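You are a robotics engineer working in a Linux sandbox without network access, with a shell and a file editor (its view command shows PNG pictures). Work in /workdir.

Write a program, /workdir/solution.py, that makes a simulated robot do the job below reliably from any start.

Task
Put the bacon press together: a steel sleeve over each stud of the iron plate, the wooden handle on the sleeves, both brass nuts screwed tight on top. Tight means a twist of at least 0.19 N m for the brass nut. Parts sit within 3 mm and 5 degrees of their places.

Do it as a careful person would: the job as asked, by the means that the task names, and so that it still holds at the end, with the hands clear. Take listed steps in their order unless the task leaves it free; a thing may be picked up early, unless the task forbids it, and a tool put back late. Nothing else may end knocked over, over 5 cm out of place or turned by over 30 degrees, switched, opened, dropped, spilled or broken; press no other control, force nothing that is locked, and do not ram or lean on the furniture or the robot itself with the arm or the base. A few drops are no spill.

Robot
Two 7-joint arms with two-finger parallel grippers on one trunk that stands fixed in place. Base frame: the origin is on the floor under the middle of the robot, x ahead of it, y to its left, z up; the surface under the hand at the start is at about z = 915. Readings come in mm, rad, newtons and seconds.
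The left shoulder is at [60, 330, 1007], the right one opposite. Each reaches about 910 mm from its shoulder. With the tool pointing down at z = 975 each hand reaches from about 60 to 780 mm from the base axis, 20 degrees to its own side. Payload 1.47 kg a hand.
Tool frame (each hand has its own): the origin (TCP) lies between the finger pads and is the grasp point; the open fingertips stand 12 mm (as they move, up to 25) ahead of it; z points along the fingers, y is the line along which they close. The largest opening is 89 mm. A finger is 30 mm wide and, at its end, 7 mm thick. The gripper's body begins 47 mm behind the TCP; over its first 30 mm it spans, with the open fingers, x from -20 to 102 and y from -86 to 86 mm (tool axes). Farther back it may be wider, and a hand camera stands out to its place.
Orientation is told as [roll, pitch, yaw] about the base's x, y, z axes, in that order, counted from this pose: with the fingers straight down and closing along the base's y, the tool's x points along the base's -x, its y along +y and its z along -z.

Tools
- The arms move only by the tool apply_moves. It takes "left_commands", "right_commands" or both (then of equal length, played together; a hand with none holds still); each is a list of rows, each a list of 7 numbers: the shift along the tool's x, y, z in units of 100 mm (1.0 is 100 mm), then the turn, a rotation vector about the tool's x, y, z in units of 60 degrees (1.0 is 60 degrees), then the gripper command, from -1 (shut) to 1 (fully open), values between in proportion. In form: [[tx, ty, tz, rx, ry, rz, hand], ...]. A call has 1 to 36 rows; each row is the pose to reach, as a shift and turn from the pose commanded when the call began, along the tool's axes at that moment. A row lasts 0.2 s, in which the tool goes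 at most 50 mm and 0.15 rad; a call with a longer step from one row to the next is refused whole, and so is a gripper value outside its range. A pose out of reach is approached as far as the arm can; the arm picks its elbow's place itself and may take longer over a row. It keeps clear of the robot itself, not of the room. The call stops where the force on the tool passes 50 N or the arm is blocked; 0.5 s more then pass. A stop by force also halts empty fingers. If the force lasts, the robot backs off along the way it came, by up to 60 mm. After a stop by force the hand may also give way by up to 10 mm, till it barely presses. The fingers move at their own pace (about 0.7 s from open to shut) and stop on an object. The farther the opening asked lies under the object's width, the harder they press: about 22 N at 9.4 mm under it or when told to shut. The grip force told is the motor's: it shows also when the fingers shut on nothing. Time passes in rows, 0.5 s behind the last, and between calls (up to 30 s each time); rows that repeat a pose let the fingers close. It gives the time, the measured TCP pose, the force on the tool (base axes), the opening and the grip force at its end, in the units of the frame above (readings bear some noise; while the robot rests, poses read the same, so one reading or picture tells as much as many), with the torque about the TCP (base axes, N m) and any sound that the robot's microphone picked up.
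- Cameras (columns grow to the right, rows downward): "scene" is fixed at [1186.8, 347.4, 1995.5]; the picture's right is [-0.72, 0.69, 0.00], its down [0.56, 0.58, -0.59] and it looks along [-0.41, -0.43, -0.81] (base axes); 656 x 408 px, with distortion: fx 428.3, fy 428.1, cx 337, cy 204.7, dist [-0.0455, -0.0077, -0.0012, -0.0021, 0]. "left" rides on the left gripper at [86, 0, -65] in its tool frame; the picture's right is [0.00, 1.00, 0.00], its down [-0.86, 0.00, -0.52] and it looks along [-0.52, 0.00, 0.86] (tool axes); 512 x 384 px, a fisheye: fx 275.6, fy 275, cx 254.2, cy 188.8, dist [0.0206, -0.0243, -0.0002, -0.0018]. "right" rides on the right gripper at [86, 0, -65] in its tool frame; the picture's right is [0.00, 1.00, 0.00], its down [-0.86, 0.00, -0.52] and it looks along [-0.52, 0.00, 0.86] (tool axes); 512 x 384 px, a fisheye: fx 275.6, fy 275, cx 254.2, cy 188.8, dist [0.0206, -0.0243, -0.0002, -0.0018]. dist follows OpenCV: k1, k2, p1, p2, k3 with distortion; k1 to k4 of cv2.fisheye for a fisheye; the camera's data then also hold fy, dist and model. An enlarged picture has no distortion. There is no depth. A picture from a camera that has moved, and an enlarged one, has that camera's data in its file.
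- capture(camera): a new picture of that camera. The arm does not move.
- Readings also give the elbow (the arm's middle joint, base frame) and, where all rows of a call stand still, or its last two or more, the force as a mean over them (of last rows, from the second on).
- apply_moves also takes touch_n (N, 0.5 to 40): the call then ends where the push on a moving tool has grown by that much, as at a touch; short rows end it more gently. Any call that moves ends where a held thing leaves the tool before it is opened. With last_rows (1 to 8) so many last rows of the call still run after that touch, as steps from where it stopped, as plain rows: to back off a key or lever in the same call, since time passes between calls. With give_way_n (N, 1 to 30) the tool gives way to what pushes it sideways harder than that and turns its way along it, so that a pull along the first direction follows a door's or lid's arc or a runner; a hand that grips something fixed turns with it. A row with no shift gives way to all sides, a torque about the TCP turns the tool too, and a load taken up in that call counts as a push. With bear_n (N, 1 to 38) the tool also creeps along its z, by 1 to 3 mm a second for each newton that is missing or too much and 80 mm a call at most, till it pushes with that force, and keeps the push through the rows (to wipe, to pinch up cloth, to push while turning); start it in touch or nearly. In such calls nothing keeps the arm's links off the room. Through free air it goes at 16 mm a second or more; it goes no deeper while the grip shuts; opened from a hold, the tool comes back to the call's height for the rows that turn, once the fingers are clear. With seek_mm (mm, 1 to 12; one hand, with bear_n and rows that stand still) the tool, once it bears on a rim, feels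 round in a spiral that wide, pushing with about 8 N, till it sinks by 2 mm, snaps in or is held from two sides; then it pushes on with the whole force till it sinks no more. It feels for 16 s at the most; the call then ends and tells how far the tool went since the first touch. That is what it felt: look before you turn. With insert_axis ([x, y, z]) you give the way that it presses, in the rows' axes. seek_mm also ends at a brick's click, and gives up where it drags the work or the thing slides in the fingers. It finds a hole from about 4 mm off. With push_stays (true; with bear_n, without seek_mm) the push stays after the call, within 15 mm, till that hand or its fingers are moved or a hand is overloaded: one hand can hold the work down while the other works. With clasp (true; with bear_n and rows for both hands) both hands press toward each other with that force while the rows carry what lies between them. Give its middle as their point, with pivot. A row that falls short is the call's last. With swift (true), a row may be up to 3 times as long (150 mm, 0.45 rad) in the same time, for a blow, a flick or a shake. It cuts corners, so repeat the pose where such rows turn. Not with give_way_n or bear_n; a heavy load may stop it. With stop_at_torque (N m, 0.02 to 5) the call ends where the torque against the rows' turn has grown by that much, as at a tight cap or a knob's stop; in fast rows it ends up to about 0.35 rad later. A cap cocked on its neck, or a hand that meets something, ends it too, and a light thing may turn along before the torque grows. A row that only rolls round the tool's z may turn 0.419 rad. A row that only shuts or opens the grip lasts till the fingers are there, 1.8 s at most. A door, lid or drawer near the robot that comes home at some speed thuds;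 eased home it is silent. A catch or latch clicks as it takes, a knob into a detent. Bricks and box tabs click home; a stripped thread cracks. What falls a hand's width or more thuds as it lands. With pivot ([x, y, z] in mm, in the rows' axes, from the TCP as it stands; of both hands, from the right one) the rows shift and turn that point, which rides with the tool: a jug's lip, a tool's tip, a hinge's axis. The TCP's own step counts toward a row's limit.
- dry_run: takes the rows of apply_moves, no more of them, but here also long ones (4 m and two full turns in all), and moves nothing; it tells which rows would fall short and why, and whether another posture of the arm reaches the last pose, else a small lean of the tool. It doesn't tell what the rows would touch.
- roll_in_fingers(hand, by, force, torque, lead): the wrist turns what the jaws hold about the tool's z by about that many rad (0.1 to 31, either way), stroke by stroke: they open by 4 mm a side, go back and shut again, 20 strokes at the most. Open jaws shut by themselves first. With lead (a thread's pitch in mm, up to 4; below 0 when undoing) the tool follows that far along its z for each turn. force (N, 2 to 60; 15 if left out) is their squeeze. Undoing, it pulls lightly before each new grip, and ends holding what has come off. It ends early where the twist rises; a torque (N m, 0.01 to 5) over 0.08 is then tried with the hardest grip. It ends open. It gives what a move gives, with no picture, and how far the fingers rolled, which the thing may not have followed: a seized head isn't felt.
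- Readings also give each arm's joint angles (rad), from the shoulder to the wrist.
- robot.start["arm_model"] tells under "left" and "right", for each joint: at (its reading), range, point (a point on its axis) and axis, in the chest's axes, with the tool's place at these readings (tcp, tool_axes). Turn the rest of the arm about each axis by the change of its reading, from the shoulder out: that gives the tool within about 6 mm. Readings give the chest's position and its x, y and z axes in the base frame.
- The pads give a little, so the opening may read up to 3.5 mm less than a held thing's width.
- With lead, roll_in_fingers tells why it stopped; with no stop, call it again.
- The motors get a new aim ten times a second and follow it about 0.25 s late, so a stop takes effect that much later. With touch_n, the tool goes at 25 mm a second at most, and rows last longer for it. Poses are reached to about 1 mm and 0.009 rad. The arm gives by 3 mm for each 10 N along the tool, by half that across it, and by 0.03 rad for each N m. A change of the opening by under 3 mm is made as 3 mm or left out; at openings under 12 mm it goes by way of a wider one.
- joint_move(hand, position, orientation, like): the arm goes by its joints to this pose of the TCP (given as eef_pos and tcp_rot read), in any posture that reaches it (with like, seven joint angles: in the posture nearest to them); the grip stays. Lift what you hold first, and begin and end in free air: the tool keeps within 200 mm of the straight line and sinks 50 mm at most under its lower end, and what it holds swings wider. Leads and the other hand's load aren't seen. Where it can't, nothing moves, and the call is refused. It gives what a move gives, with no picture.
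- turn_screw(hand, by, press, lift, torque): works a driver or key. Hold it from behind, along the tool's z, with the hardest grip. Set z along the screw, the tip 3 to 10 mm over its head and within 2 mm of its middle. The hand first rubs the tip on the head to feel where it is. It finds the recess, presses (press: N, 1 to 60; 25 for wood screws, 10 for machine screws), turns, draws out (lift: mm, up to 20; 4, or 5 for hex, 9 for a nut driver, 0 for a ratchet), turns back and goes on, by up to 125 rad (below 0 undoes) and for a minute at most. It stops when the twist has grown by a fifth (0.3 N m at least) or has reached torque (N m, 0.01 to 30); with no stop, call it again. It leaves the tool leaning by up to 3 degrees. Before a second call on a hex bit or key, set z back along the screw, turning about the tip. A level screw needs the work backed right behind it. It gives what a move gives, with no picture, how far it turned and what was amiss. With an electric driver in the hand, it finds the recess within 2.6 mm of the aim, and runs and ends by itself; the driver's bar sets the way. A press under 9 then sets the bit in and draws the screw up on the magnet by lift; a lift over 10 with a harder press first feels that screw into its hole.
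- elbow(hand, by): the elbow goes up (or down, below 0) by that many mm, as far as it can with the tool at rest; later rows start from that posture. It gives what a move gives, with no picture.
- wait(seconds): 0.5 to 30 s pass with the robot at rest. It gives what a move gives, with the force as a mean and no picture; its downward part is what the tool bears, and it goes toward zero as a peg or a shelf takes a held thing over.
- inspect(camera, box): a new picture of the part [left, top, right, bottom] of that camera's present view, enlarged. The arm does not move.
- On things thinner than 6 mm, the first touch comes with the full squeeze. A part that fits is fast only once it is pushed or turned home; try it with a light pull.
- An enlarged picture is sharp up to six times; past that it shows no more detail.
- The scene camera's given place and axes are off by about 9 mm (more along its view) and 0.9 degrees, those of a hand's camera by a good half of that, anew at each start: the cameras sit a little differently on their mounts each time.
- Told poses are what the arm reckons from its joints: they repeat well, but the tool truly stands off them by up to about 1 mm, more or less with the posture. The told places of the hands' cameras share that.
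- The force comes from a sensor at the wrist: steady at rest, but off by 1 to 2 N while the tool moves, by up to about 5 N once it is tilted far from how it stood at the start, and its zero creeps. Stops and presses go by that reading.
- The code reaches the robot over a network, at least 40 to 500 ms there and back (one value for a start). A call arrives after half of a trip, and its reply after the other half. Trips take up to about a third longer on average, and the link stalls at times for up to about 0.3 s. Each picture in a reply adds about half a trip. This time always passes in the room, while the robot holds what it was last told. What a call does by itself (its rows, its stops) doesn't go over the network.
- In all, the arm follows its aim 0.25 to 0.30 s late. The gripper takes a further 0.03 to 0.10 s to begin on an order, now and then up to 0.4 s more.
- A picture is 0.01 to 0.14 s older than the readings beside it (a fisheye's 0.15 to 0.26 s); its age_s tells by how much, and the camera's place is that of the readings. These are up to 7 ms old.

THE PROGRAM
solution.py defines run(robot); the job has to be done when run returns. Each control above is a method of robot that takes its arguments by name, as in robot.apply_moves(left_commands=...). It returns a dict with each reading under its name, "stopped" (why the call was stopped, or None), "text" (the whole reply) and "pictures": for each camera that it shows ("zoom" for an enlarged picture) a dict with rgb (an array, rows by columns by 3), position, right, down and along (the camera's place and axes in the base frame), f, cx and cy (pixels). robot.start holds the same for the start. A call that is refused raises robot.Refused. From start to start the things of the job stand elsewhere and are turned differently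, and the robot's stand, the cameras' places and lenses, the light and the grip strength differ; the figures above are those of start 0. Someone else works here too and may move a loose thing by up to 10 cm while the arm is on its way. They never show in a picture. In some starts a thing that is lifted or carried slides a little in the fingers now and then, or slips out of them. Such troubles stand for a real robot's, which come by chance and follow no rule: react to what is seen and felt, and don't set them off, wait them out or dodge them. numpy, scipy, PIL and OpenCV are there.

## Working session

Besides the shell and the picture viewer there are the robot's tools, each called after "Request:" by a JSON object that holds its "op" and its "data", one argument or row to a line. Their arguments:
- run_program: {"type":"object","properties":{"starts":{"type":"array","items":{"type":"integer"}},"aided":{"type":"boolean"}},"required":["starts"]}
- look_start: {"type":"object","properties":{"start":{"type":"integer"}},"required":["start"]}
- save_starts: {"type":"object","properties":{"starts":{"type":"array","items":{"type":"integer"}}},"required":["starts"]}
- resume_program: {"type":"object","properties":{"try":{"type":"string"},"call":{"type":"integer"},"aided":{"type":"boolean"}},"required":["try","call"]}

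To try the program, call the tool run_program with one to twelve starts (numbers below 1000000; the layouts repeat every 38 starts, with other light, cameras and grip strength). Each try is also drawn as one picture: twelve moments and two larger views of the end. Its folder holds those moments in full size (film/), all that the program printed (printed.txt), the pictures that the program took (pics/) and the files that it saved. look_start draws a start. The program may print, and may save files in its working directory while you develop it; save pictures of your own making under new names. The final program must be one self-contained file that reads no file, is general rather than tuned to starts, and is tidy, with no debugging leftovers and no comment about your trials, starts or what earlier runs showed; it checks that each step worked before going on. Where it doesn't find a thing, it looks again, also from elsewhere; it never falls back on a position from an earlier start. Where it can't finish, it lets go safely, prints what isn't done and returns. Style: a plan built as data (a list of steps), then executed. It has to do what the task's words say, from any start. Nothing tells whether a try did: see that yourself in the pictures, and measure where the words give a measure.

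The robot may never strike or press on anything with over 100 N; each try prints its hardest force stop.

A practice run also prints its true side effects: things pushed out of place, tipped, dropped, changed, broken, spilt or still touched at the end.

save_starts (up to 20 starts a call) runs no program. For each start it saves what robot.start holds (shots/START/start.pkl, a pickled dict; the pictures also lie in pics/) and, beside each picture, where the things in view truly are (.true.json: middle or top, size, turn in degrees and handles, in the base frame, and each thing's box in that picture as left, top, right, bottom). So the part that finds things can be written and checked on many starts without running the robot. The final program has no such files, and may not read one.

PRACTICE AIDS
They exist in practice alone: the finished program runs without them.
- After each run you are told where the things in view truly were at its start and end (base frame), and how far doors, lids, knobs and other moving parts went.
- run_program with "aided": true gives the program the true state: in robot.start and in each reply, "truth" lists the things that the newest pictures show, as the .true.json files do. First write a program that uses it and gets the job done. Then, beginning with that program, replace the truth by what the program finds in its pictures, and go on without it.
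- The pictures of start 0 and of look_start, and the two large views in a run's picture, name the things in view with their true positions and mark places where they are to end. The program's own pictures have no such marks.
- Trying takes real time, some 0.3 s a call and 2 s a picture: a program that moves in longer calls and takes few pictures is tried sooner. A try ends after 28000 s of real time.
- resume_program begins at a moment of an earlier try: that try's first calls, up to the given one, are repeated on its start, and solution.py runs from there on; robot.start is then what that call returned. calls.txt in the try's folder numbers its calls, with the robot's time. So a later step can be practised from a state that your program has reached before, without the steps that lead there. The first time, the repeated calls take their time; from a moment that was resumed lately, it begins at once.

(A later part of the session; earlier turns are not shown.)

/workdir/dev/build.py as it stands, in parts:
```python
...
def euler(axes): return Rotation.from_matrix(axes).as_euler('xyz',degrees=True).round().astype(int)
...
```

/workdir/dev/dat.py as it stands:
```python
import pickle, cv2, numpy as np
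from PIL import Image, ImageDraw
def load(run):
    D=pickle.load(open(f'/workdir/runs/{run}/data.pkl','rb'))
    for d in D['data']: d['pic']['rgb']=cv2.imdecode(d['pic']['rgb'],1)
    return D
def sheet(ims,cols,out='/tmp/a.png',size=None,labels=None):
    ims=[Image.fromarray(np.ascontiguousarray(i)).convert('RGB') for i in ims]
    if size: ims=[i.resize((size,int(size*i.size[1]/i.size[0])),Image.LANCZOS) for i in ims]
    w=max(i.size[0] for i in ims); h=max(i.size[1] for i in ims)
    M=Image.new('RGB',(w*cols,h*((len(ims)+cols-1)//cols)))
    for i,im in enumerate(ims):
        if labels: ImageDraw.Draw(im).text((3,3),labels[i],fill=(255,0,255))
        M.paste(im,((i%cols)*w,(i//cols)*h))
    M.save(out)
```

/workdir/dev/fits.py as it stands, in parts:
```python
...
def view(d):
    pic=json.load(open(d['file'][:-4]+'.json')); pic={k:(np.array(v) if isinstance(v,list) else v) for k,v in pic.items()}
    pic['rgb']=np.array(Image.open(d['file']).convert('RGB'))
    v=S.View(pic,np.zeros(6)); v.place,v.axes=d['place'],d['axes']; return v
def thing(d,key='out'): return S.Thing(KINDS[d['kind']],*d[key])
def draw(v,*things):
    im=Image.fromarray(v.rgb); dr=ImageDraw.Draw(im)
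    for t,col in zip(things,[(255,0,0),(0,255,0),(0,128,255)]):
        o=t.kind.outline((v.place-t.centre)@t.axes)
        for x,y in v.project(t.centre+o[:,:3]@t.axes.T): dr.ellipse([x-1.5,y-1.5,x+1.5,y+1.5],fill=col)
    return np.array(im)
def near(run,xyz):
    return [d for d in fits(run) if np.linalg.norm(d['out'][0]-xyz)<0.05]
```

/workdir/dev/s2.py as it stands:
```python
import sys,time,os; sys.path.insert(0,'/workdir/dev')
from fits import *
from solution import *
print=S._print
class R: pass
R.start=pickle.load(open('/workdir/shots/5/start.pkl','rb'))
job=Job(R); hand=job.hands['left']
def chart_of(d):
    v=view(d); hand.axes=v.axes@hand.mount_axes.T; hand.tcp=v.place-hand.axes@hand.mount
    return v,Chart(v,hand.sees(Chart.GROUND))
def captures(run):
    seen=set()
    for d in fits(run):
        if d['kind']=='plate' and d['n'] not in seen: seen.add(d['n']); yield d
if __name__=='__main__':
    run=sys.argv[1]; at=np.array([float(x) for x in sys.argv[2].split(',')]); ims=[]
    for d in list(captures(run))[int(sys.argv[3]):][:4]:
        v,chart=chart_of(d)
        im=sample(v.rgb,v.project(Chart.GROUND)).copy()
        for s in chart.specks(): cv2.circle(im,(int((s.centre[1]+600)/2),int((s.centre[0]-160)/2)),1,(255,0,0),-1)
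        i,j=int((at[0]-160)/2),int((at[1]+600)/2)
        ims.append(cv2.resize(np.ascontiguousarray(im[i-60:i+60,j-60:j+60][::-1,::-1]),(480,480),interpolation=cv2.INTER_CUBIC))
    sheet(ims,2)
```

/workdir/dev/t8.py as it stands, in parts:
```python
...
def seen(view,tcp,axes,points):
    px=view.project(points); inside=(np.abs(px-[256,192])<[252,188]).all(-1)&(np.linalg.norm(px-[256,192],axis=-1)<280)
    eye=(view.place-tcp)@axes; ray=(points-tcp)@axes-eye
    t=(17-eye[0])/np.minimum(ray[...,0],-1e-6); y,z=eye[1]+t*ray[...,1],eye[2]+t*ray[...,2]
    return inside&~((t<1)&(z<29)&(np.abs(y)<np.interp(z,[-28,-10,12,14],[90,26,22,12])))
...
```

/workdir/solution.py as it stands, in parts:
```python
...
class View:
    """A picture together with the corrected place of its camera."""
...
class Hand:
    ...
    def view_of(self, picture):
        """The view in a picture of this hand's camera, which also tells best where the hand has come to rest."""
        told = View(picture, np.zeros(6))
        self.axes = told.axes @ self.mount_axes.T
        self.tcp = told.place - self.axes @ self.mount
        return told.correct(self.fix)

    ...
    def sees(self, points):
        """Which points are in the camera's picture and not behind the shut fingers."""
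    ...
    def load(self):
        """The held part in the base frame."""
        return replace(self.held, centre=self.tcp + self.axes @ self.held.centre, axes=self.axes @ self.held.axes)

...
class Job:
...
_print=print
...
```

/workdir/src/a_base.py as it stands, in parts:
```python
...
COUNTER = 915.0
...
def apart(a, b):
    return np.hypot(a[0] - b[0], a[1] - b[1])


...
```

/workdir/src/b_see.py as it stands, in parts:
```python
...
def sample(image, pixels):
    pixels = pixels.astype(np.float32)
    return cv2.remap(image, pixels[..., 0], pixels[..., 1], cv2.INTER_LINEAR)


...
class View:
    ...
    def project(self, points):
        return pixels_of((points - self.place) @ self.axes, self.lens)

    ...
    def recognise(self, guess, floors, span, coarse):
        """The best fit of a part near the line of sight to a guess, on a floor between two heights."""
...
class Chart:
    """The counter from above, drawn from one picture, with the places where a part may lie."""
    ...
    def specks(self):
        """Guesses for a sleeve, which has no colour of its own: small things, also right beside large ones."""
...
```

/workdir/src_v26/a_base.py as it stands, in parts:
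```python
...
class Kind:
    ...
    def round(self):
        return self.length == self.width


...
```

```bash
cd /workdir; grep -v ' mv ' runs/029_start44/log.txt | cut -c1-260 | sed -n 1,90p; cat dev/fits.py
```

```text
   0 == calibrate the left camera
   4    ready [ 389.8 -189.9 1169.6] [ 0.39 -0.34  0.01  1.8   0.    1.69 -1.17]
  15    ready [ 390.4  189.9 1169.9] [ 0.4  -0.34  0.    1.8   0.    1.68 -1.17]
  22   plate [615.13  88.01 919.  ] 1.92 1.19
  33   found handle [589.2  293.37 903.83] 0.87 -0.06 [ 0  0 92] ('TRUE', array([ 17.2 ,  36.37, -20.17]), 0, -88.0)
  38   found nut [ 458.54 -165.17  907.46] 2.18 1.42 [0 0 0] ('TRUE', array([  6.54,  -6.17, -14.54]), 0, -34.0)
  41   specks [(array([474., 246.]), 1.11, 0.59, True), (array([577., 309.]), 1.04, 0.06, False), (array([508., 174.]), 1.07, 0.67, True), (array([567.,  22.]), 0.62, -0.04, False), (array([392., 409.]), 0.69, -0.05, False)]
  49   found sleeve [511.83 175.13 929.82] 1.69 1.15 [0 0 0] ('TRUE', array([ 2.83,  4.13, -3.18]), 0, -162.0)
  52   found sleeve [473.32 246.69 935.41] 1.88 1.19 [0 0 0] ('TRUE', array([0.32, 2.69, 2.41]), 0, -47.0)
 105 calibrated left sleeve [471.95 243.61 933.03] [-2.42 -0.26 -3.84] [ 0.3  -0.18 -0.3 ] 8 0.14 mount [ 86.65   0.05 -64.46] bias [-1.74  0.17  0.  ]
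 105 == calibrate the right camera
 114    ready [ 388.26  190.07 1170.4 ] [ 0.44 -0.34 -0.03  1.8  -0.01  1.69 -1.16]
 122    ready [ 390.  -190.  1169.5] [ 0.39 -0.34  0.01  1.8   0.    1.69 -1.17]
 132   plate [614.62  78.44 919.  ] 2.44 1.96
 136   found nut [ 458.06 -161.38  915.59] 2.16 1.49 [0 0 0] ('TRUE', array([ 6.06, -2.38, -6.41]), 0, -34.0)
 143   specks [(array([507., 159.]), 1.15, 0.66, True), (array([357., 191.]), 0.83, -0.08, False)]
 150   found sleeve [507.97 161.29 933.73] 1.77 1.02 [0 0 0] ('TRUE', array([-1.03, -9.71,  0.73]), 0, -162.0)
 156   found sleeve [357.43 215.1  911.3 ] 0.94 -0.0 [-3 90  0] ('TRUE', array([-115.57,  -28.9 ,  -21.7 ]), 0, -47.0)
 211 calibrated right nut [ 453.68 -158.66  922.11] [ 0.85  1.99 -4.33] [0.35 0.34 0.01] 8 0.1 mount [ 86.44   0.   -64.45] bias [ 0.92 -0.07  0.  ]
 211 == find the plate and the parts
 220    ready [ 391.32 -190.37 1170.2 ] [ 0.42 -0.34 -0.02  1.8  -0.01  1.69 -1.16]
 232    ready [ 388.76  190.37 1169.9 ] [ 0.4  -0.34  0.    1.8   0.    1.68 -1.17]
 242   plate [612.45  83.24 919.  ] 1.78 0.94
 249   found handle [577.76 286.27 912.98] 0.85 -0.02 [ 0  0 93] ('TRUE', array([  5.76,  29.27, -11.02]), 0, -88.0)
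 256   found nut [ 455.4  -168.37  912.6 ] 2.22 1.48 [0 0 0] ('TRUE', array([ 3.4 , -9.37, -9.4 ]), 0, -34.0)
 260   specks [(array([471., 243.]), 1.13, 0.69, True), (array([506., 171.]), 1.18, 0.83, True), (array([573., 306.]), 0.99, 0.06, False), (array([566.,  16.]), 0.57, -0.08, False), (array([474., 405.]), 0.63, -0.07, False), (array([474., 405.]), 0.63, -0.06, 
 266   found sleeve [507.68 171.61 933.02] 1.7 1.13 [0 0 0] ('TRUE', array([-1.32,  0.61,  0.02]), 0, -162.0)
 269   found sleeve [468.78 242.84 938.95] 1.84 1.15 [0 0 0] ('TRUE', array([-4.22, -1.16,  5.95]), 0, -47.0)
 280    ready [ 388.76  190.47 1169.9 ] [ 0.38 -0.34  0.01  1.8   0.    1.68 -1.18]
 294    ready [ 390.62 -190.47 1169.6 ] [ 0.4  -0.35  0.    1.8   0.    1.68 -1.17]
 309    ready [ 391.12 -190.27 1169.3 ] [ 0.38 -0.34  0.02  1.8   0.    1.69 -1.18]
 318    ready [ 388.36  190.07 1169.5 ] [ 0.39 -0.34  0.01  1.8   0.    1.68 -1.18]
 331   found handle [570.61 256.8  923.36] 2.15 1.69 [ 0  0 92] ('TRUE', array([-1.39, -0.2 , -0.64]), 0, -88.0)
 336   found nut [732.39 -62.72 916.12] 2.24 1.64 [0 0 0] ('TRUE', array([ 3.39, -3.72, -5.88]), 0, 78.0)
 336 survey [('plate', array([612.45,  83.24, 919.  ]), 1.78, True), ('nut', array([ 450.91, -158.03,  922.5 ]), 2.22, True), ('sleeve', array([507.69, 171.61, 933.  ]), 1.7, True), ('sleeve', array([472.  , 243.89, 933.  ]), 1.84, True), ('handle', array([570
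 336 == put a sleeve over the first stud
 336 choose sleeve cost 0.3 left [507.69 171.61 933.  ] tool [  0   0 150] held [ 0.   0.  23.5] open 36 -> [614.75 128.18 944.  ] [  0   0 147] tool [  0   0 147]
 345    ready [ 387.96  190.37 1169.9 ] [ 0.39 -0.34  0.    1.8   0.01  1.68 -1.17]
 350  hover [507.79 171.29 933.54] [0 0 0] 2.05 1.52 ('TRUE', array([-1.21,  0.29,  0.54]), 0, -162.0)
 368  gripped [ 0.14 -0.41 -0.  ] 2.05 1.46 in hand [ 0.18 -0.22 22.86]
 368  camera raised 0.19
 375 CHAOS drop sleeve [ 514.46  169.08 1023.94] seat [614.75 128.18 944.  ]
 377 HEARD heard: thud
 379 CHAOS now [('sleeve', [473.0, 244.0, 933.0], 0), ('sleeve', [518.0, 154.0, 923.0], 90)]
 379 PRINT put a sleeve over the first stud: chaos
 388    ready [ 388.56  190.07 1170.2 ] [ 0.4  -0.34  0.    1.8   0.    1.69 -1.17]
 398    ready [ 388.26  190.57 1169.6 ] [ 0.4  -0.34  0.    1.8  -0.    1.69 -1.17]
 407   plate [613.56  83.21 919.  ] 1.88 1.01
 414   found handle [574.64 285.58 916.9 ] 0.8 -0.08 [ 0  0 93] ('TRUE', array([ 2.64, 28.58, -7.1 ]), 0, -88.0)
 420   found nut [ 456.03 -169.54  911.7 ] 2.19 1.49 [0 0 0] ('TRUE', array([  4.03, -10.54, -10.3 ]), 0, -34.0)
 423   seat sleeve [609.27  46.78 950.18] 0.33 -0.12 ('TRUE', array([  91.27, -107.22,   27.18]), 90, 168.0)
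 426   specks [(array([471., 243.]), 1.11, 0.63, True), (array([574., 306.]), 1.0, 0.07, False), (array([532., 147.]), 0.53, -0.08, False), (array([532., 147.]), 0.54, 0.01, False)]
 433   found sleeve [469.01 242.74 939.16] 1.85 1.16 [0 0 0] ('TRUE', array([-3.99, -1.26,  6.16]), 0, -47.0)
 440   found sleeve [582.63 314.3  906.77] 0.74 -0.08 [  0 -67 108] ('TRUE', array([109.63,  70.3 , -26.23]), 0, -47.0)
 453    ready [ 388.46  189.97 1170.2 ] [ 0.38 -0.34  0.02  1.8   0.    1.68 -1.18]
 463    ready [ 390.82 -190.47 1169.5 ] [ 0.39 -0.35  0.01  1.8   0.    1.68 -1.18]
 475   seat sleeve [623.46 128.13 942.14] 0.36 -0.18 ('TRUE', array([105.46, -25.87,  19.14]), 90, 168.0)
 477   seat sleeve [605.94  26.88 955.17] 0.33 -0.11 ('TRUE', array([  87.94, -127.12,   32.17]), 90, 168.0)
 481   specks [(array([518., 152.]), 1.12, 0.67, False), (array([352., 197.]), 0.81, -0.13, False)]
 491   found sleeve [518.16 154.95 923.4 ] 1.8 1.14 [-78  90   0] ('TRUE', array([0.16, 0.95, 0.4 ]), 90, 168.0)
 503    ready [ 390.62 -190.17 1169.6 ] [ 0.37 -0.34  0.02  1.8   0.01  1.69 -1.18]
 514    ready [ 388.66  190.57 1170.3 ] [ 0.39 -0.34  0.01  1.8   0.    1.69 -1.18]
 528   found handle [570.37 256.86 923.87] 2.16 1.75 [ 0  0 93] ('TRUE', array([-1.63, -0.14, -0.13]), 0, -88.0)
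 533   found nut [731.29 -61.76 917.75] 2.25 1.6 [0 0 0] ('TRUE', array([ 2.29, -2.76, -4.25]), 0, 78.0)
 533 survey [('plate', array([613.56,  83.21, 919.  ]), 1.88, True), ('nut', array([ 451.18, -158.29,  922.5 ]), 2.19, True), ('sleeve', array([472.33, 243.84, 933.  ]), 1.85, True), ('sleeve', array([517.77, 154.32, 924.  ]), 1.8, False), ('handle', array([57
 533 choose sleeve cost 0.5 left [472.33 243.84 933.  ] tool [   0    0 -165] held [ 0.   0.  23.5] open 36 -> [615.61 128.16 944.  ] [   0    0 -173] tool [   0    0 -173]
 542    ready [ 388.46  189.57 1169.3 ] [ 0.36 -0.34  0.03  1.8   0.01  1.69 -1.18]
 551  hover [472.13 243.68 933.32] [0 0 0] 2.04 1.44 ('TRUE', array([-0.87, -0.32,  0.32]), 0, -47.0)
 568  gripped [ 0.41 -0.1   0.  ] 1.72 0.9 in hand [ 0.06 -0.24 23.13]
 568  camera raised -0.33
 574 PRINT put a sleeve over the first stud: the sleeve slipped out of the left hand
 585    ready [ 387.76  190.17 1169.8 ] [ 0.41 -0.35 -0.01  1.8  -0.    1.68 -1.17]
 594    ready [ 387.96  190.07 1169.5 ] [ 0.41 -0.35 -0.01  1.8  -0.    1.68 -1.17]
 606   plate [612.67  83.49 919.  ] 1.84 1.03
 612   found handle [586.12 290.94 903.02] 0.86 -0.12 [ 0  0 93] ('TRUE', array([ 14.12,  33.94, -20.98]), 0, -88.0)
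 618   found nut [ 455.95 -169.49  911.07] 2.18 1.41 [0 0 0] ('TRUE', array([  3.95, -10.49, -10.93]), 0, -34.0)
 620   seat sleeve [627.54  37.7  932.93] 0.26 -0.18 ('TRUE', array([ 109.54, -116.3 ,    9.93]), 90, 168.0)
 624   specks [(array([473., 243.]), 1.03, 0.54, True), (array([574., 306.]), 1.05, 0.07, False), (array([560.,  20.]), 0.62, -0.01, False), (array([531., 146.]), 0.53, 0.0, False), (array([475., 407.]), 0.52, -0.01, False), (array([557.,  26.]), 0.88, -0.17, 
 631   found sleeve [471.19 243.11 938.08] 1.81 1.1 [0 0 0] ('TRUE', array([-3.81, -0.89,  5.08]), 0, -52.0)
 636   found sleeve [580.66 313.32 909.58] 0.71 -0.07 [  0 -67 109] ('TRUE', array([105.66,  69.32, -23.42]), 0, -52.0)
 644   found sleeve [559.14  24.09 927.03] 0.96 0.13 [-86  90   0] ('TRUE', array([  41.14, -129.91,    4.03]), 90, 168.0)
 654   found sleeve [566.2   25.26 933.42] 0.87 0.06 [  0 -67  87] ('TRUE', array([  48.2 , -128.74,   10.42]), 90, 168.0)
 665    ready [ 388.56  190.47 1169.8 ] [ 0.39 -0.34  0.01  1.8   0.    1.68 -1.17]
 675    ready [ 391.12 -190.17 1170.3 ] [ 0.38 -0.34  0.02  1.8   0.01  1.69 -1.18]
 687   seat sleeve [630.87 132.55 933.68] 0.3 -0.15 ('TRUE', array([112.87, -21.45,  10.68]), 90, 168.0)
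 690   seat sleeve [607.21  27.94 954.27] 0.34 -0.08 ('TRUE', array([  89.21, -126.06,   31.27]), 90, 168.0)
 693   specks [(array([518., 151.]), 1.13, 0.7, False), (array([648.,  13.]), 0.51, 0.04, False), (array([306., -42.]), 0.68, 0.2, False), (array([353., 192.]), 0.82, -0.1, False), (array([354., 112.]), 0.52, -0.08, False)]
 703   found sleeve [518.12 155.51 922.86] 1.79 1.12 [-78  90   0] ('TRUE', array([ 0.12,  1.51, -0.14]), 90, 168.0)
 716    ready [ 390.62 -190.07 1170.4 ] [ 0.36 -0.34  0.03  1.8   0.01  1.69 -1.18]
 725    ready [ 388.56  189.67 1169.6 ] [ 0.4  -0.34  0.    1.8   0.    1.68 -1.17]
import pickle,glob,json,sys,numpy as np
sys.path.insert(0,'/workdir'); sys.path.insert(0,'/workdir/dev')
from PIL import Image, ImageDraw
import solution as S
from dat import sheet
KINDS={k.name:k for k in(S.PLATE,S.STUD,S.SLEEVE,S.HANDLE,S.NUT)}
def fits(run):
    files=[f for f in sorted(glob.glob(f'/workdir/runs/{run}/pics/*.png'),key=lambda f:int(f.split('/')[-1].split('_')[0])) if not f.split('/')[-1].startswith('000_')]
    f=open(f'/workdir/runs/{run}/fits.pkl','rb'); out=[]
    while True:
        try: d=pickle.load(f)
        except EOFError: break
        d['file']=files[d['n']] if d['n'] is not None and d['n']<len(files) else None; d['run']=run
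        out.append(d)
    return out
def view(d):
    pic=json.load(open(d['file'][:-4]+'.json')); pic={k:(np.array(v) if isinstance(v,list) else v) for k,v in pic.items()}
    pic['rgb']=np.array(Image.open(d['file']).convert('RGB'))
    v=S.View(pic,np.zeros(6)); v.place,v.axes=d['place'],d['axes']; return v
def thing(d,key='out'): return S.Thing(KINDS[d['kind']],*d[key])
def draw(v,*things):
    im=Image.fromarray(v.rgb); dr=ImageDraw.Draw(im)
    for t,col in zip(things,[(255,0,0),(0,255,0),(0,128,255)]):
        o=t.kind.outline((v.place-t.centre)@t.axes)
        for x,y in v.project(t.centre+o[:,:3]@t.axes.T): dr.ellipse([x-1.5,y-1.5,x+1.5,y+1.5],fill=col)
    return np.array(im)
def near(run,xyz):
    return [d for d in fits(run) if np.linalg.norm(d['out'][0]-xyz)<0.05]
```

```bash
cd /workdir; grep -v ' mv ' runs/029_start44/log.txt | cut -c1-260 | grep -n 'CHAOS\|PRINT\|survey' | head -40; cat > dev/s3.py <<'E'
import sys,time; sys.path.insert(0,'/workdir/dev')
from s2 import *
run=sys.argv[1]; at=np.array([float(x) for x in sys.argv[2].split(',')])
for d in list(captures(run))[int(sys.argv[3]):][:int(sys.argv[4])]:
    v,chart=chart_of(d)
    sp=chart.specks()
    print(d['n'],v.place.round(),len(sp),'rank',[(i,s.centre[:2]) for i,s in enumerate(sp) if apart(s.centre,at)<25])
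    for i,s in enumerate(sp):
        if apart(s.centre,at)<25:
            g=v.recognise(s,[COUNTER],18.0,1.5); print('    ',i,g.centre,round(g.score,2),round(g.support,2),S.euler(g.axes))
E
```

```text
35: 336 survey [('plate', array([612.45,  83.24, 919.  ]), 1.78, True), ('nut', array([ 450.91, -158.03,  922.5 ]), 2.22, True), ('sleeve', array([507.69, 171.61, 933.  ]), 1.7, True), ('sleeve', array([472.  , 243.89, 933.  ]), 1.84, True), ('handle', array([570
42: 375 CHAOS drop sleeve [ 514.46  169.08 1023.94] seat [614.75 128.18 944.  ]
44: 379 CHAOS now [('sleeve', [473.0, 244.0, 933.0], 0), ('sleeve', [518.0, 154.0, 923.0], 90)]
45: 379 PRINT put a sleeve over the first stud: chaos
65: 533 survey [('plate', array([613.56,  83.21, 919.  ]), 1.88, True), ('nut', array([ 451.18, -158.29,  922.5 ]), 2.19, True), ('sleeve', array([472.33, 243.84, 933.  ]), 1.85, True), ('sleeve', array([517.77, 154.32, 924.  ]), 1.8, False), ('handle', array([57
71: 574 PRINT put a sleeve over the first stud: the sleeve slipped out of the left hand
93: 744 survey [('plate', array([612.67,  83.49, 919.  ]), 1.84, True), ('nut', array([ 450.83, -157.62,  922.5 ]), 2.18, True), ('sleeve', array([473.95, 244.02, 933.  ]), 1.81, True), ('sleeve', array([517.38, 154.32, 924.  ]), 1.79, False), ('handle', array([5
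99: 789 CHAOS drop sleeve [ 532.84  185.52 1023.51] seat [614.48 128.45 944.  ]
100: 794 CHAOS now [('sleeve', [552.0, 211.0, 923.0], 90), ('sleeve', [518.0, 154.0, 923.0], 90)]
101: 794 PRINT put a sleeve over the first stud: chaos
170:1377 survey [('plate', array([613.21,  82.87, 919.  ]), 1.9, True), ('nut', array([ 451.16, -158.54,  922.5 ]), 2.17, True), ('sleeve', array([517.58, 154.2 , 924.  ]), 1.86, False), ('handle', array([570.95, 256.78, 924.  ]), 2.15, True), ('nut', array([727.4
242:1975 survey [('plate', array([612.83,  82.62, 919.  ]), 1.85, True), ('nut', array([ 451.19, -158.39,  922.5 ]), 2.18, True), ('sleeve', array([432.16,   2.44, 933.  ]), 2.07, True), ('handle', array([570.84, 256.96, 924.  ]), 2.15, True), ('nut', array([727.4
256:2071 PRINT put a sleeve over the second stud: no sleeve is in sight and within reach
306:2454 survey [('plate', array([613.36,  82.72, 919.  ]), 1.9, True), ('nut', array([ 451.4 , -158.32,  922.5 ]), 2.21, True), ('handle', array([570.96, 256.94, 924.  ]), 2.17, True), ('nut', array([727.71, -58.38, 922.5 ]), 2.26, True), ('sleeve', array([337.17
311:2485 PRINT put a sleeve over the second stud: the sleeve is no longer where it was
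349:2776 survey [('plate', array([614.65,  84.71, 919.  ]), 2.39, True), ('nut', array([ 453.83, -158.52,  922.5 ]), 2.19, True), ('handle', array([570.91, 256.82, 924.  ]), 2.16, True), ('nut', array([727.33, -58.47, 922.5 ]), 2.22, True), ('sleeve', array([329.9
353:2800 PRINT put a sleeve over the second stud: the sleeve is no longer where it was
417:3312 survey [('plate', array([613.89,  82.83, 919.  ]), 2.42, True), ('handle', array([571.18, 256.75, 924.  ]), 2.15, True), ('nut', array([727.86, -58.7 , 922.5 ]), 2.31, True), ('nut', array([ 453.78, -159.25,  922.5 ]), 2.04, True)] filled [('sleeve', 0)]
418:3312 PRINT put a sleeve over the second stud: no sleeve is in sight and within reach
476:3771 survey [('plate', array([613.97,  82.8 , 919.  ]), 2.5, True), ('handle', array([571.05, 257.01, 924.  ]), 2.17, True), ('nut', array([727.68, -58.32, 922.5 ]), 2.21, True), ('nut', array([ 453.9 , -159.26,  922.5 ]), 1.99, True)] filled [('sleeve', 0)]
477:3771 PRINT put a sleeve over the second stud: no sleeve is in sight and within reach
542:4293 survey [('plate', array([614.36,  83.05, 919.  ]), 2.44, True), ('handle', array([571.34, 256.76, 924.  ]), 2.17, True), ('nut', array([727.92, -58.67, 922.5 ]), 2.19, True), ('nut', array([ 453.98, -159.26,  922.5 ]), 2.05, True)] filled [('sleeve', 0)]
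543:4293 PRINT put a sleeve over the second stud: no sleeve is in sight and within reach
546:4305 PRINT Not done: put a sleeve over the second stud; put the handle on the sleeves; put the first nut on; put the second nut on
```

```bash
cd /workdir; grep -v ' mv ' runs/029_start44/log.txt | cut -c1-420 | sed -n '296,312p;340,354p'; cd /tmp; python /workdir/dev/s3.py 029_start44 552,211 5 16
```

```text
2386   found sleeve [302.1  215.13 928.63] 0.93 -0.01 [-33  90   0] ('TRUE', array([-249.9 ,    4.13,    5.63]), 90, 4.0)
2393    ready [ 388.16  189.87 1170.  ] [ 0.4  -0.34  0.    1.8   0.    1.69 -1.17]
2403    ready [ 390.62 -190.37 1169.8 ] [ 0.38 -0.35  0.02  1.8   0.    1.68 -1.18]
2409   seat sleeve [610.65  34.02 953.91] 0.33 -0.13 ('TRUE', array([ -6.35, -94.98,   9.91]), 0, -165.0)
2413   specks [(array([330.,  42.]), 0.71, -0.03, False), (array([331., 102.]), 0.64, -0.13, False), (array([ 295., -230.]), 1.1, -0.15, False), (array([ 306., -227.]), 0.58, -0.04, False), (array([ 245., -236.]), 0.56, -0.08, False), (array([566.,  25.]), 0.57, 0.01, False)]
2421   found sleeve [575.15  12.35 937.37] 0.78 0.0 [ 0 67  5] ('TRUE', array([ -41.85, -116.65,   -6.63]), 0, -165.0)
2429   found sleeve [339.    44.39 926.85] 1.13 0.07 [-90  90   0] ('TRUE', array([-213.  , -166.61,    3.85]), 90, 4.0)
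2437   found sleeve [ 310.07 -208.28  937.66] 1.08 -0.03 [-147   90    0] ('TRUE', array([-306.93, -337.28,   -6.34]), 0, -165.0)
2446   found sleeve [ 238.04 -240.51  924.13] 0.81 0.01 [-138   90    0] ('TRUE', array([-378.96, -369.51,  -19.87]), 0, -165.0)
2454   found sleeve [334.47 103.12 919.73] 2.03 0.9 [-90  90   0] ('TRUE', array([-217.53, -107.88,   -3.27]), 90, 4.0)
2454 survey [('plate', array([613.36,  82.72, 919.  ]), 1.9, True), ('nut', array([ 451.4 , -158.32,  922.5 ]), 2.21, True), ('handle', array([570.96, 256.94, 924.  ]), 2.17, True), ('nut', array([727.71, -58.38, 922.5 ]), 2.26, True), ('sleeve', array([337.17, 102.89, 924.  ]), 2.03, False)] filled [('sleeve', 0)]
2455 choose sleeve cost 12.8 left [337.17 102.89 924.  ] tool [  0 -14  90] held [-1.   0.  22.5] open 36 -> [430.     0.   934.48] [  0 -12  90] tool [ 0 64 90]
2465    ready [ 390.92 -190.67 1170.2 ] [ 0.4  -0.34  0.    1.8   0.    1.68 -1.17]
2474    ready [ 387.96  189.87 1169.9 ] [ 0.4  -0.34  0.    1.8  -0.    1.69 -1.17]
2485  hover [329.63 104.09 928.68] [ 0 67 90] 0.75 -0.04 ('TRUE', array([-222.37, -106.91,    5.68]), 90, 4.0)
2485 PRINT put a sleeve over the second stud: the sleeve is no longer where it was
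2497    ready [ 388.56  190.27 1170.  ] [ 0.38 -0.34  0.02  1.8   0.01  1.69 -1.18]
2709   found sleeve [645.86  13.38 921.21] 0.87 0.04 [ 0 67 -4] ('TRUE', array([  28.86, -115.62,  -22.79]), 0, -165.0)
2717   found sleeve [565.23 121.88 953.11] 0.39 -0.09 [0 0 0] ('TRUE', array([-51.77,  -7.12,   9.11]), 0, -165.0)
2726   found sleeve [291.09 142.32 932.27] 0.66 0.11 [ 0 67 50] ('TRUE', array([-260.91,  -68.68,    9.27]), 90, 4.0)
2736   found sleeve [310.46 203.04 939.27] 0.95 -0.03 [-33  90   0] ('TRUE', array([-241.54,   -7.96,   16.27]), 90, 4.0)
2743    ready [ 388.16  190.17 1170.  ] [ 0.36 -0.34  0.03  1.8   0.01  1.69 -1.18]
2754    ready [ 391.12 -190.27 1170.6 ] [ 0.4  -0.34  0.01  1.8   0.    1.69 -1.17]
2760   seat sleeve [609.28  34.31 942.57] 0.33 -0.16 ('TRUE', array([ -7.72, -94.69,  -1.43]), 0, -165.0)
2764   specks [(array([330.,  42.]), 0.68, -0.09, False), (array([335.,  66.]), 1.06, 0.06, False), (array([ 297., -227.]), 1.13, -0.16, False), (array([ 313., -196.]), 0.67, 0.01, False), (array([ 215., -208.]), 0.76, -0.06, False), (array([ 247., -171.]), 0.61, 0.03, False), (array([565.,  25.]), 0.52, -0.03, False)]
2776   found sleeve [340.35  75.75 947.07] 2.01 0.66 [  0 -60   0] ('TRUE', array([-211.65, -135.25,   24.07]), 90, 4.0)
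2776 survey [('plate', array([614.65,  84.71, 919.  ]), 2.39, True), ('nut', array([ 453.83, -158.52,  922.5 ]), 2.19, True), ('handle', array([570.91, 256.82, 924.  ]), 2.16, True), ('nut', array([727.33, -58.47, 922.5 ]), 2.22, True), ('sleeve', array([329.96,  75.13, 931.87]), 2.01, False)] filled [('sleeve', 0)]
2777 choose sleeve cost 12.4 right [329.96  75.13 931.87] tool [ 0 -2  0] held [-7.  0. 19.] open 36 -> [430.   0. 933.] [  0   0 -60] tool [  0  58 -60]
2788    ready [ 390.32 -189.87 1170.4 ] [ 0.36 -0.34  0.03  1.8   0.01  1.69 -1.18]
2800  hover [333.02  82.12 915.55] [  0  67 102] 0.61 -0.06 ('TRUE', array([-218.98, -128.88,   -7.45]), 90, 4.0)
2800 PRINT put a sleeve over the second stud: the sleeve is no longer where it was
2816    ready [ 390.72 -189.97 1169.9 ] [ 0.36 -0.34  0.03  1.8   0.01  1.68 -1.18]
70 [ 302.  188. 1258.] 48 rank []
122 [ 302.  188. 1258.] 42 rank []
177 [ 302.  188. 1258.] 42 rank []
214 [ 303. -189. 1259.] 40 rank []
241 [ 481.  160. 1238.] 51 rank [(3, array([574., 214.])), (31, array([546., 194.])), (37, array([540., 226.]))]
     3 [569.02 200.13 924.  ] 0.7 -0.03 [-171   90    0]
     31 [565.51 198.56 924.  ] 0.68 -0.07 [-178   90    0]
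     37 [552.45 209.96 924.  ] 0.68 -0.09 [-90  90   0]
287 [ 482.  160. 1238.] 51 rank [(0, array([574., 212.])), (34, array([544., 194.])), (35, array([542., 232.]))]
     0 [572.34 195.13 933.  ] 0.58 -0.06 [0 0 0]
     34 [560.05 195.64 933.  ] 0.55 -0.15 [0 0 0]
     35 [549.33 212.   924.  ] 0.33 -0.03 [-52  90   0]
327 [ 482.  160. 1238.] 50 rank [(0, array([574., 212.])), (34, array([544., 192.])), (42, array([542., 230.]))]
     0 [572.19 194.98 933.  ] 0.6 -0.02 [0 0 0]
     34 [552.58 172.11 924.  ] 0.56 0.02 [-53  90   0]
     42 [552.23 211.03 924.  ] 0.76 -0.07 [-93  90   0]
```

```bash
cd /tmp; cat > /tmp/v.py <<'E'
import sys; sys.path.insert(0,'/workdir/dev')
from fits import *
ims=[]
for xyz in ([334.47,103.12,919.73],[340.35,75.75,947.07],[329.63,104.09,928.68]):
    d=near('029_start44',xyz)[0]; v=view(d); print(d['file'])
    ims.append(np.array(Image.fromarray(draw(v,thing(d))).resize((480,480))))
sheet(ims,3)
E
python /tmp/v.py
```

```text
/workdir/runs/029_start44/pics/547_zoom.png
/workdir/runs/029_start44/pics/613_zoom.png
/workdir/runs/029_start44/pics/554_zoom.png
```

View /tmp/a.png

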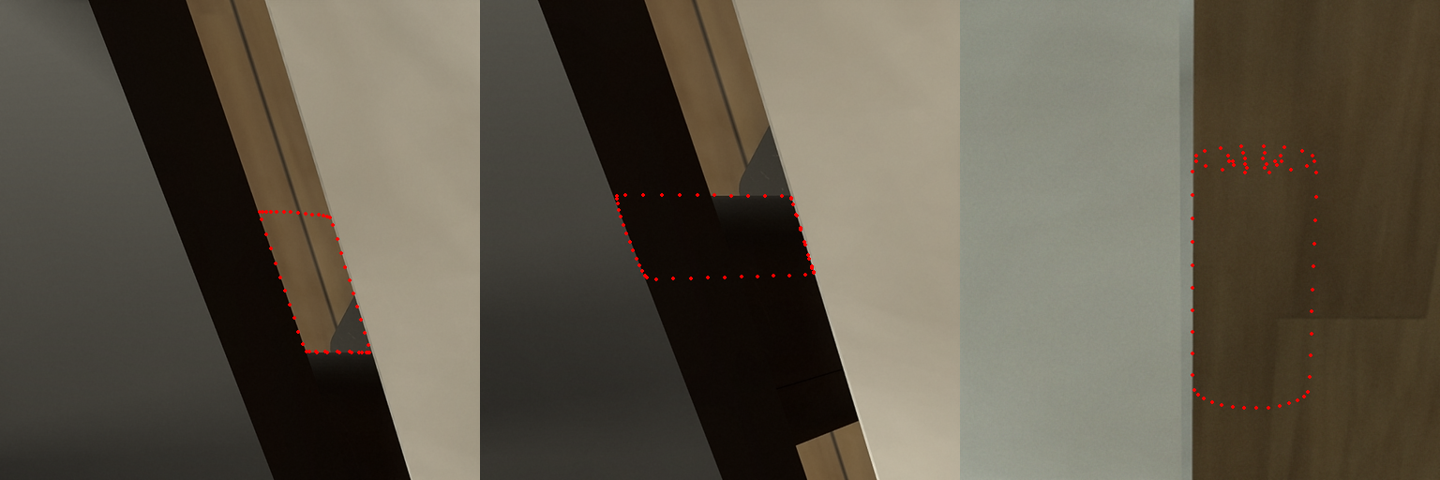

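```bash
cd /workdir; for f in runs/02[1589]_start*/log.txt; do grep -n -B1 'PRINT.*slipped' $f | grep ' mv ' | sed "s|^|$f |" | cut -c1-150; done; cat > /tmp/v.py <<'E'
import sys; sys.path.insert(0,'/workdir/dev')
from s2 import *
ims=[]
for d in list(captures('029_start44'))[:4]:
    v,chart=chart_of(d)
    im=sample(v.rgb,v.project(Chart.GROUND)).copy(); im[~chart.counter,2]=200; im[chart.bare,0]=100
    ims.append(np.ascontiguousarray(im[::-1,::-1]))
sheet(ims,2)
E
cd /tmp; python /tmp/v.py
```

```text
runs/021_start0/log.txt 131- 486    mv l 7 {} [ 430.07  186.86 1018.9 ] w 0.0 17.0 F [-0.3  0.3  0. ] T [-0.06 -0.03 -0.01] stopped in row 6 (left han
runs/021_start8/log.txt 231- 846    mv r 7 {} [ 565.31 -173.7  1010.8 ] w 0.0 22.7 F [ 0.4 -0.1 -0.8] T [0.04 0.05 0.01] stopped in row 5 (right hand)
runs/025_start12/log.txt 136- 944    mv l 7 {} [ 570.57  255.26 1033.9 ] w 0.0 22.4 F [-0.1  0.5  0.1] T [-0.08 -0.02  0.  ] J [ 0.3   0.13 -0.17  1.7
runs/025_start12/log.txt 173-1055    mv l 20 {} [ 535.17  194.16 1034.4 ] w 0.0 22.5 F [-0.1  0.5  0.5] T [-0.09 -0.01  0.  ] J [ 0.16  0.05  0.13  1.
runs/025_start3/log.txt 82- 603    mv r 7 {} [ 483.61 -141.07 1044.6 ] w 0.0 22.8 F [ 0.4 -0.1  0. ] T [ 0.01  0.04 -0.01] J [ 0.29 -0.05  0.13  1.88 
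runs/025_start7/log.txt 108- 811    mv l 14 {} [ 526.39  184.75 1047.2 ] w 0.0 22.5 F [-0.1 -0.1 -0.1] T [ 0.02 -0.01  0.01] J [ 0.33  0.04 -0.02  1.7
runs/028_start43/log.txt 120- 561    mv r 7 {} [ 670.9  -67.2 1047.7] w 0.0 18.3 F [-0.1  0.  -0.5] T [ 0.01 -0.03  0.  ] J [ 0.41  0.56  0.01  1.08 -
runs/028_start43/log.txt 181- 796    mv r 7 {} [ 429.6   -2.3 1034.1] w 0.0 17.5 F [-0.2  0.2  0. ] T [ 0.   -0.03  0.  ] J [ 0.41  0.05  0.33  1.79 -
runs/028_start43/log.txt 236- 998    mv r 7 {} [ 400.8  -29.9 1047.3] w 0.0 18.1 F [-0.1 -0.3 -0.2] T [ 0.05 -0.03 -0.01] J [ 0.35 -0.09  0.36  1.91  
runs/028_start55/log.txt 133- 560    mv l 7 {} [ 421.57  234.69 1019.5 ] w 0.0 17.6 F [ 0.6 -0.2 -0.1] T [0.03 0.09 0.02] J [ 0.38 -0.35 -0.1   2.24 -
runs/029_start40/log.txt 85- 358    mv r 7 {} [ 518.02   48.89 1022.2 ] w 0.0 22.3 F [ 0.2 -0.4  0.9] T [0.04 0.04 0.  ] J [ 0.54  0.41  0.2   1.35 -0
runs/029_start44/log.txt 134- 574    mv l 7 {} [ 472.36  243.67 1047.  ] w 0.0 20.1 F [ 0.2  0.2 -0.4] T [-0.02  0.04  0.  ] J [ 0.07 -0.2   0.12  2.0
runs/029_start46/log.txt 564-2814    mv r 7 {} [ 644.77 -204.6  1036.8 ] w 0.0 22.0 F [ 0.  -0.2  0. ] T [ 0.07  0.01 -0.03] J [ 0.24  0.29 -0.    1.5
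runs/029_start46/log.txt 599-2923    mv r 7 {} [ 642.57 -205.1  1011.  ] w 0.0 22.9 F [-0.4  0.  -0.6] T [ 0.03 -0.05 -0.03] J [ 0.24  0.29  0.    1.5
```

View /tmp/a.png

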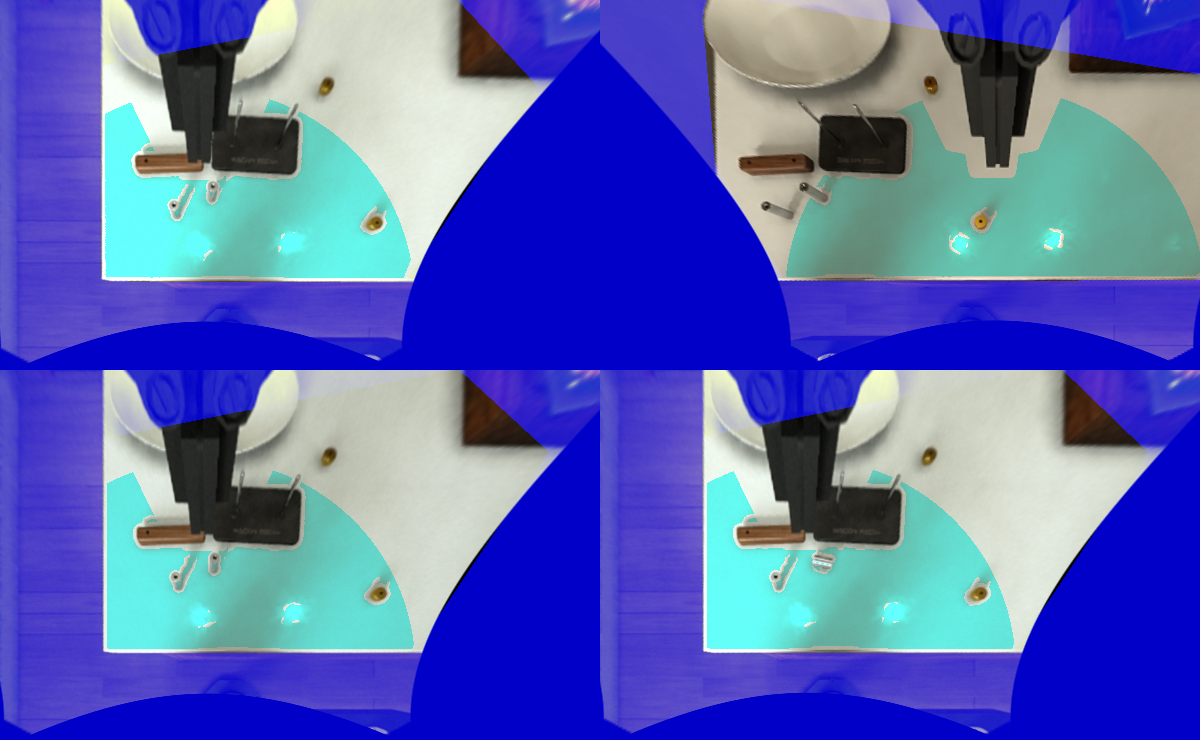

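```bash
cat > /tmp/v.py <<'E'
import sys; sys.path.insert(0,'/workdir/dev')
from fits import *
from solution import *
run='029_start44'
files=[f for f in sorted(glob.glob(f'/workdir/runs/{run}/pics/*.png'),key=lambda f:int(f.split('/')[-1].split('_')[0])) if 'zoom' not in f]
import os
ims=[];seen=[]
P=np.array([552.,211,924])
for f in files:
    n=int(os.path.basename(f).split('_')[0])
    if n<150 or 'scene' in f: continue
    pic=json.load(open(f[:-4]+'.json')); pic={k:(np.array(v) if isinstance(v,list) else v) for k,v in pic.items()}
    if any(np.linalg.norm(pic['position']-p)<20 for p in seen) or pic['position'][2]<1200: continue
    seen.append(pic['position'])
    pic['rgb']=np.array(Image.open(f).convert('RGB')); v=View(pic,np.zeros(6))
    x,y=v.project(P).round().astype(int)
    if not(0<x<512 and 0<y<384): continue
    im=np.pad(pic['rgb'],((40,40),(40,40),(0,0)))[y:y+80,x:x+80]
    S._print(f,pic['position']); ims.append(cv2.resize(im,(400,400),interpolation=cv2.INTER_CUBIC))
sheet(ims[:8],4)
E
cd /tmp; python /tmp/v.py; grep -n 'heard\|capture' /workdir/runs/029_start44/calls.txt | head -20; sed -n 1,5p /workdir/runs/029_start44/calls.txt
```

```text
/workdir/runs/029_start44/pics/152_left.png [ 483.5  162.1 1234.4]
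/workdir/runs/029_start44/pics/174_left.png [ 304.4  189.8 1255.4]
/workdir/runs/029_start44/pics/190_right.png [ 303.6 -189.7 1254. ]
/workdir/runs/029_start44/pics/268_right.png [ 484.5 -162.8 1234.5]
/workdir/runs/029_start44/pics/284_left.png [ 520.5  -86.5 1213.3]
/workdir/runs/029_start44/pics/315_left.png [ 444.5  317.1 1234.3]
7:7 14.5 s capture
35:35 62.9 s capture
61:61 108.6 s capture
72:72 131.8 s capture
79:79 145.6 s capture
93:93 174.3 s capture
101:101 190.3 s capture
113:113 217.4 s capture
123:123 239.6 s capture
142:142 283.1 s capture
156:156 316.1 s capture
166:166 337.5 s capture
180:180 368.5 s capture
188:188 385.7 s capture
201:201 418.9 s capture
212:212 444.4 s capture
226:226 478.9 s capture
241:241 519.3 s capture
256:256 557.1 s capture
269:269 590.2 s capture
1 1.5 s apply_moves
2 4.1 s joint_move
3 6.5 s apply_moves
4 8.2 s apply_moves
5 10.6 s joint_move
```

View /tmp/a.png

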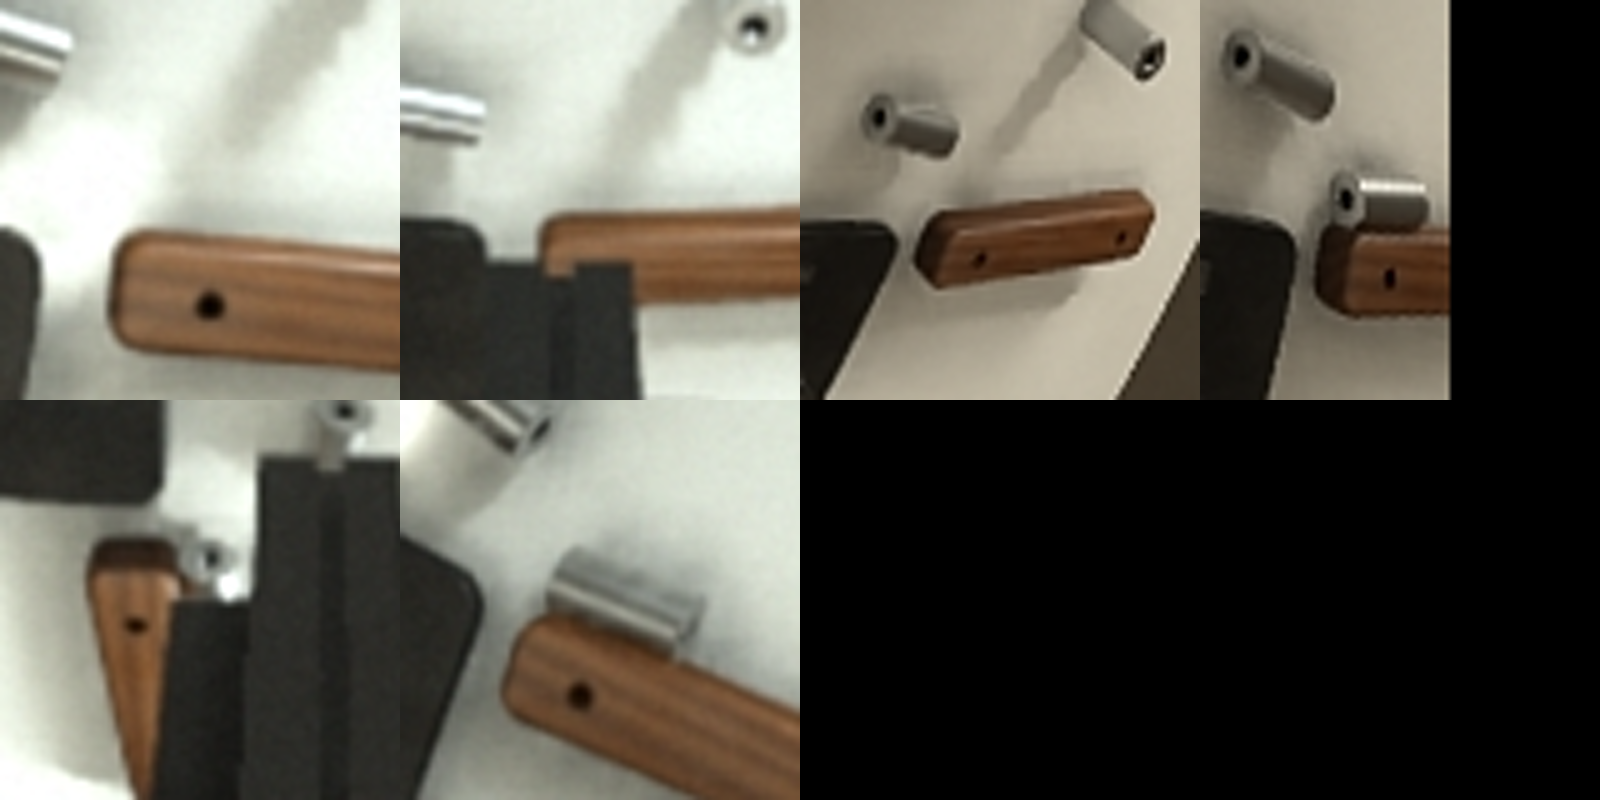

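```bash
cd /workdir; cat > dev/s4.py <<'E'
import sys,os; sys.path.insert(0,'/workdir/dev')
from fits import *
from solution import *
print=S._print
class R: pass
R.start=pickle.load(open('/workdir/shots/5/start.pkl','rb'))
job=Job(R)
def allcaps(run,first,last=10**9):
    for f in sorted(glob.glob(f'/workdir/runs/{run}/pics/*.png'),key=lambda f:int(f.split('/')[-1].split('_')[0])):
        n,name=os.path.basename(f)[:-4].split('_')
        if name not in('left','right') or not first<=int(n)<=last: continue
        pic=json.load(open(f[:-4]+'.json')); pic={k:(np.array(v) if isinstance(v,list) else v) for k,v in pic.items()}
        if pic['position'][2]<1200: continue
        pic['rgb']=np.array(Image.open(f).convert('RGB')); yield int(n),name,pic
def chart_for(name,pic):
    hand=job.hands[name]; v=hand.view_of(pic); return v,Chart(v,hand.sees(Chart.GROUND))
if __name__=='__main__':
    run=sys.argv[1]; at=np.array([float(x) for x in sys.argv[2].split(',')]); seen=[]
    for n,name,pic in allcaps(run,int(sys.argv[3])):
        if any(np.linalg.norm(pic['position']-p)<20 for p in seen): continue
        seen.append(pic['position'])
        v,chart=chart_for(name,pic); sp=chart.specks()
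        print(n,name,v.place.round(),len(sp))
        for i,s in enumerate(sp):
            if apart(s.centre,at)<25:
                g=v.recognise(s,[COUNTER],18.0,1.5); print('    ',i,s.centre[:2],g.centre,round(g.score,2),round(g.support,2),S.euler(g.axes))
E
cd /tmp; python /workdir/dev/s4.py 029_start44 552,211 200
```

```text
201 left [ 484.  163. 1235.] 49
     3 [576. 216.] [562.48 209.91 924.  ] 0.4 0.07 [-137   90    0]
     33 [544. 226.] [562.64 209.7  924.  ] 0.38 0.07 [-137   90    0]
226 left [ 304.  191. 1254.] 44
240 right [ 303. -190. 1254.] 49
268 right [ 484. -163. 1234.] 53
     5 [576. 208.] [556.08 197.46 924.  ] 0.98 0.51 [-85  90   0]
284 left [ 520.  -86. 1213.] 63
301 right [ 520.   86. 1215.] 47
315 left [ 444.  317. 1234.] 42
     1 [576. 214.] [565.46 223.43 933.  ] 0.64 -0.1 [0 0 0]
     30 [542. 232.] [552.01 216.75 924.  ] 0.78 0.21 [-97  90   0]
325 right [ 445. -317. 1233.] 22
```

```bash
cat > /tmp/v.py <<'E'
import sys; sys.path.insert(0,'/workdir/dev')
from s4 import *
ims=[];seen=[]
for n,name,pic in allcaps('029_start44',520):
    if any(np.linalg.norm(pic['position']-p)<20 for p in seen): continue
    seen.append(pic['position'])
    v,chart=chart_for(name,pic); print(n,name)
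    im=sample(v.rgb,v.project(Chart.GROUND)).copy(); im[~chart.counter,2]=200; im[chart.bare,0]=100
    ims.append(np.ascontiguousarray(im[::-1,::-1]))
sheet(ims[:8],3)
E
cd /tmp; python /tmp/v.py
```

```text
526 left
540 right
562 right
572 left
583 right
683 left
692 right
704 left
```

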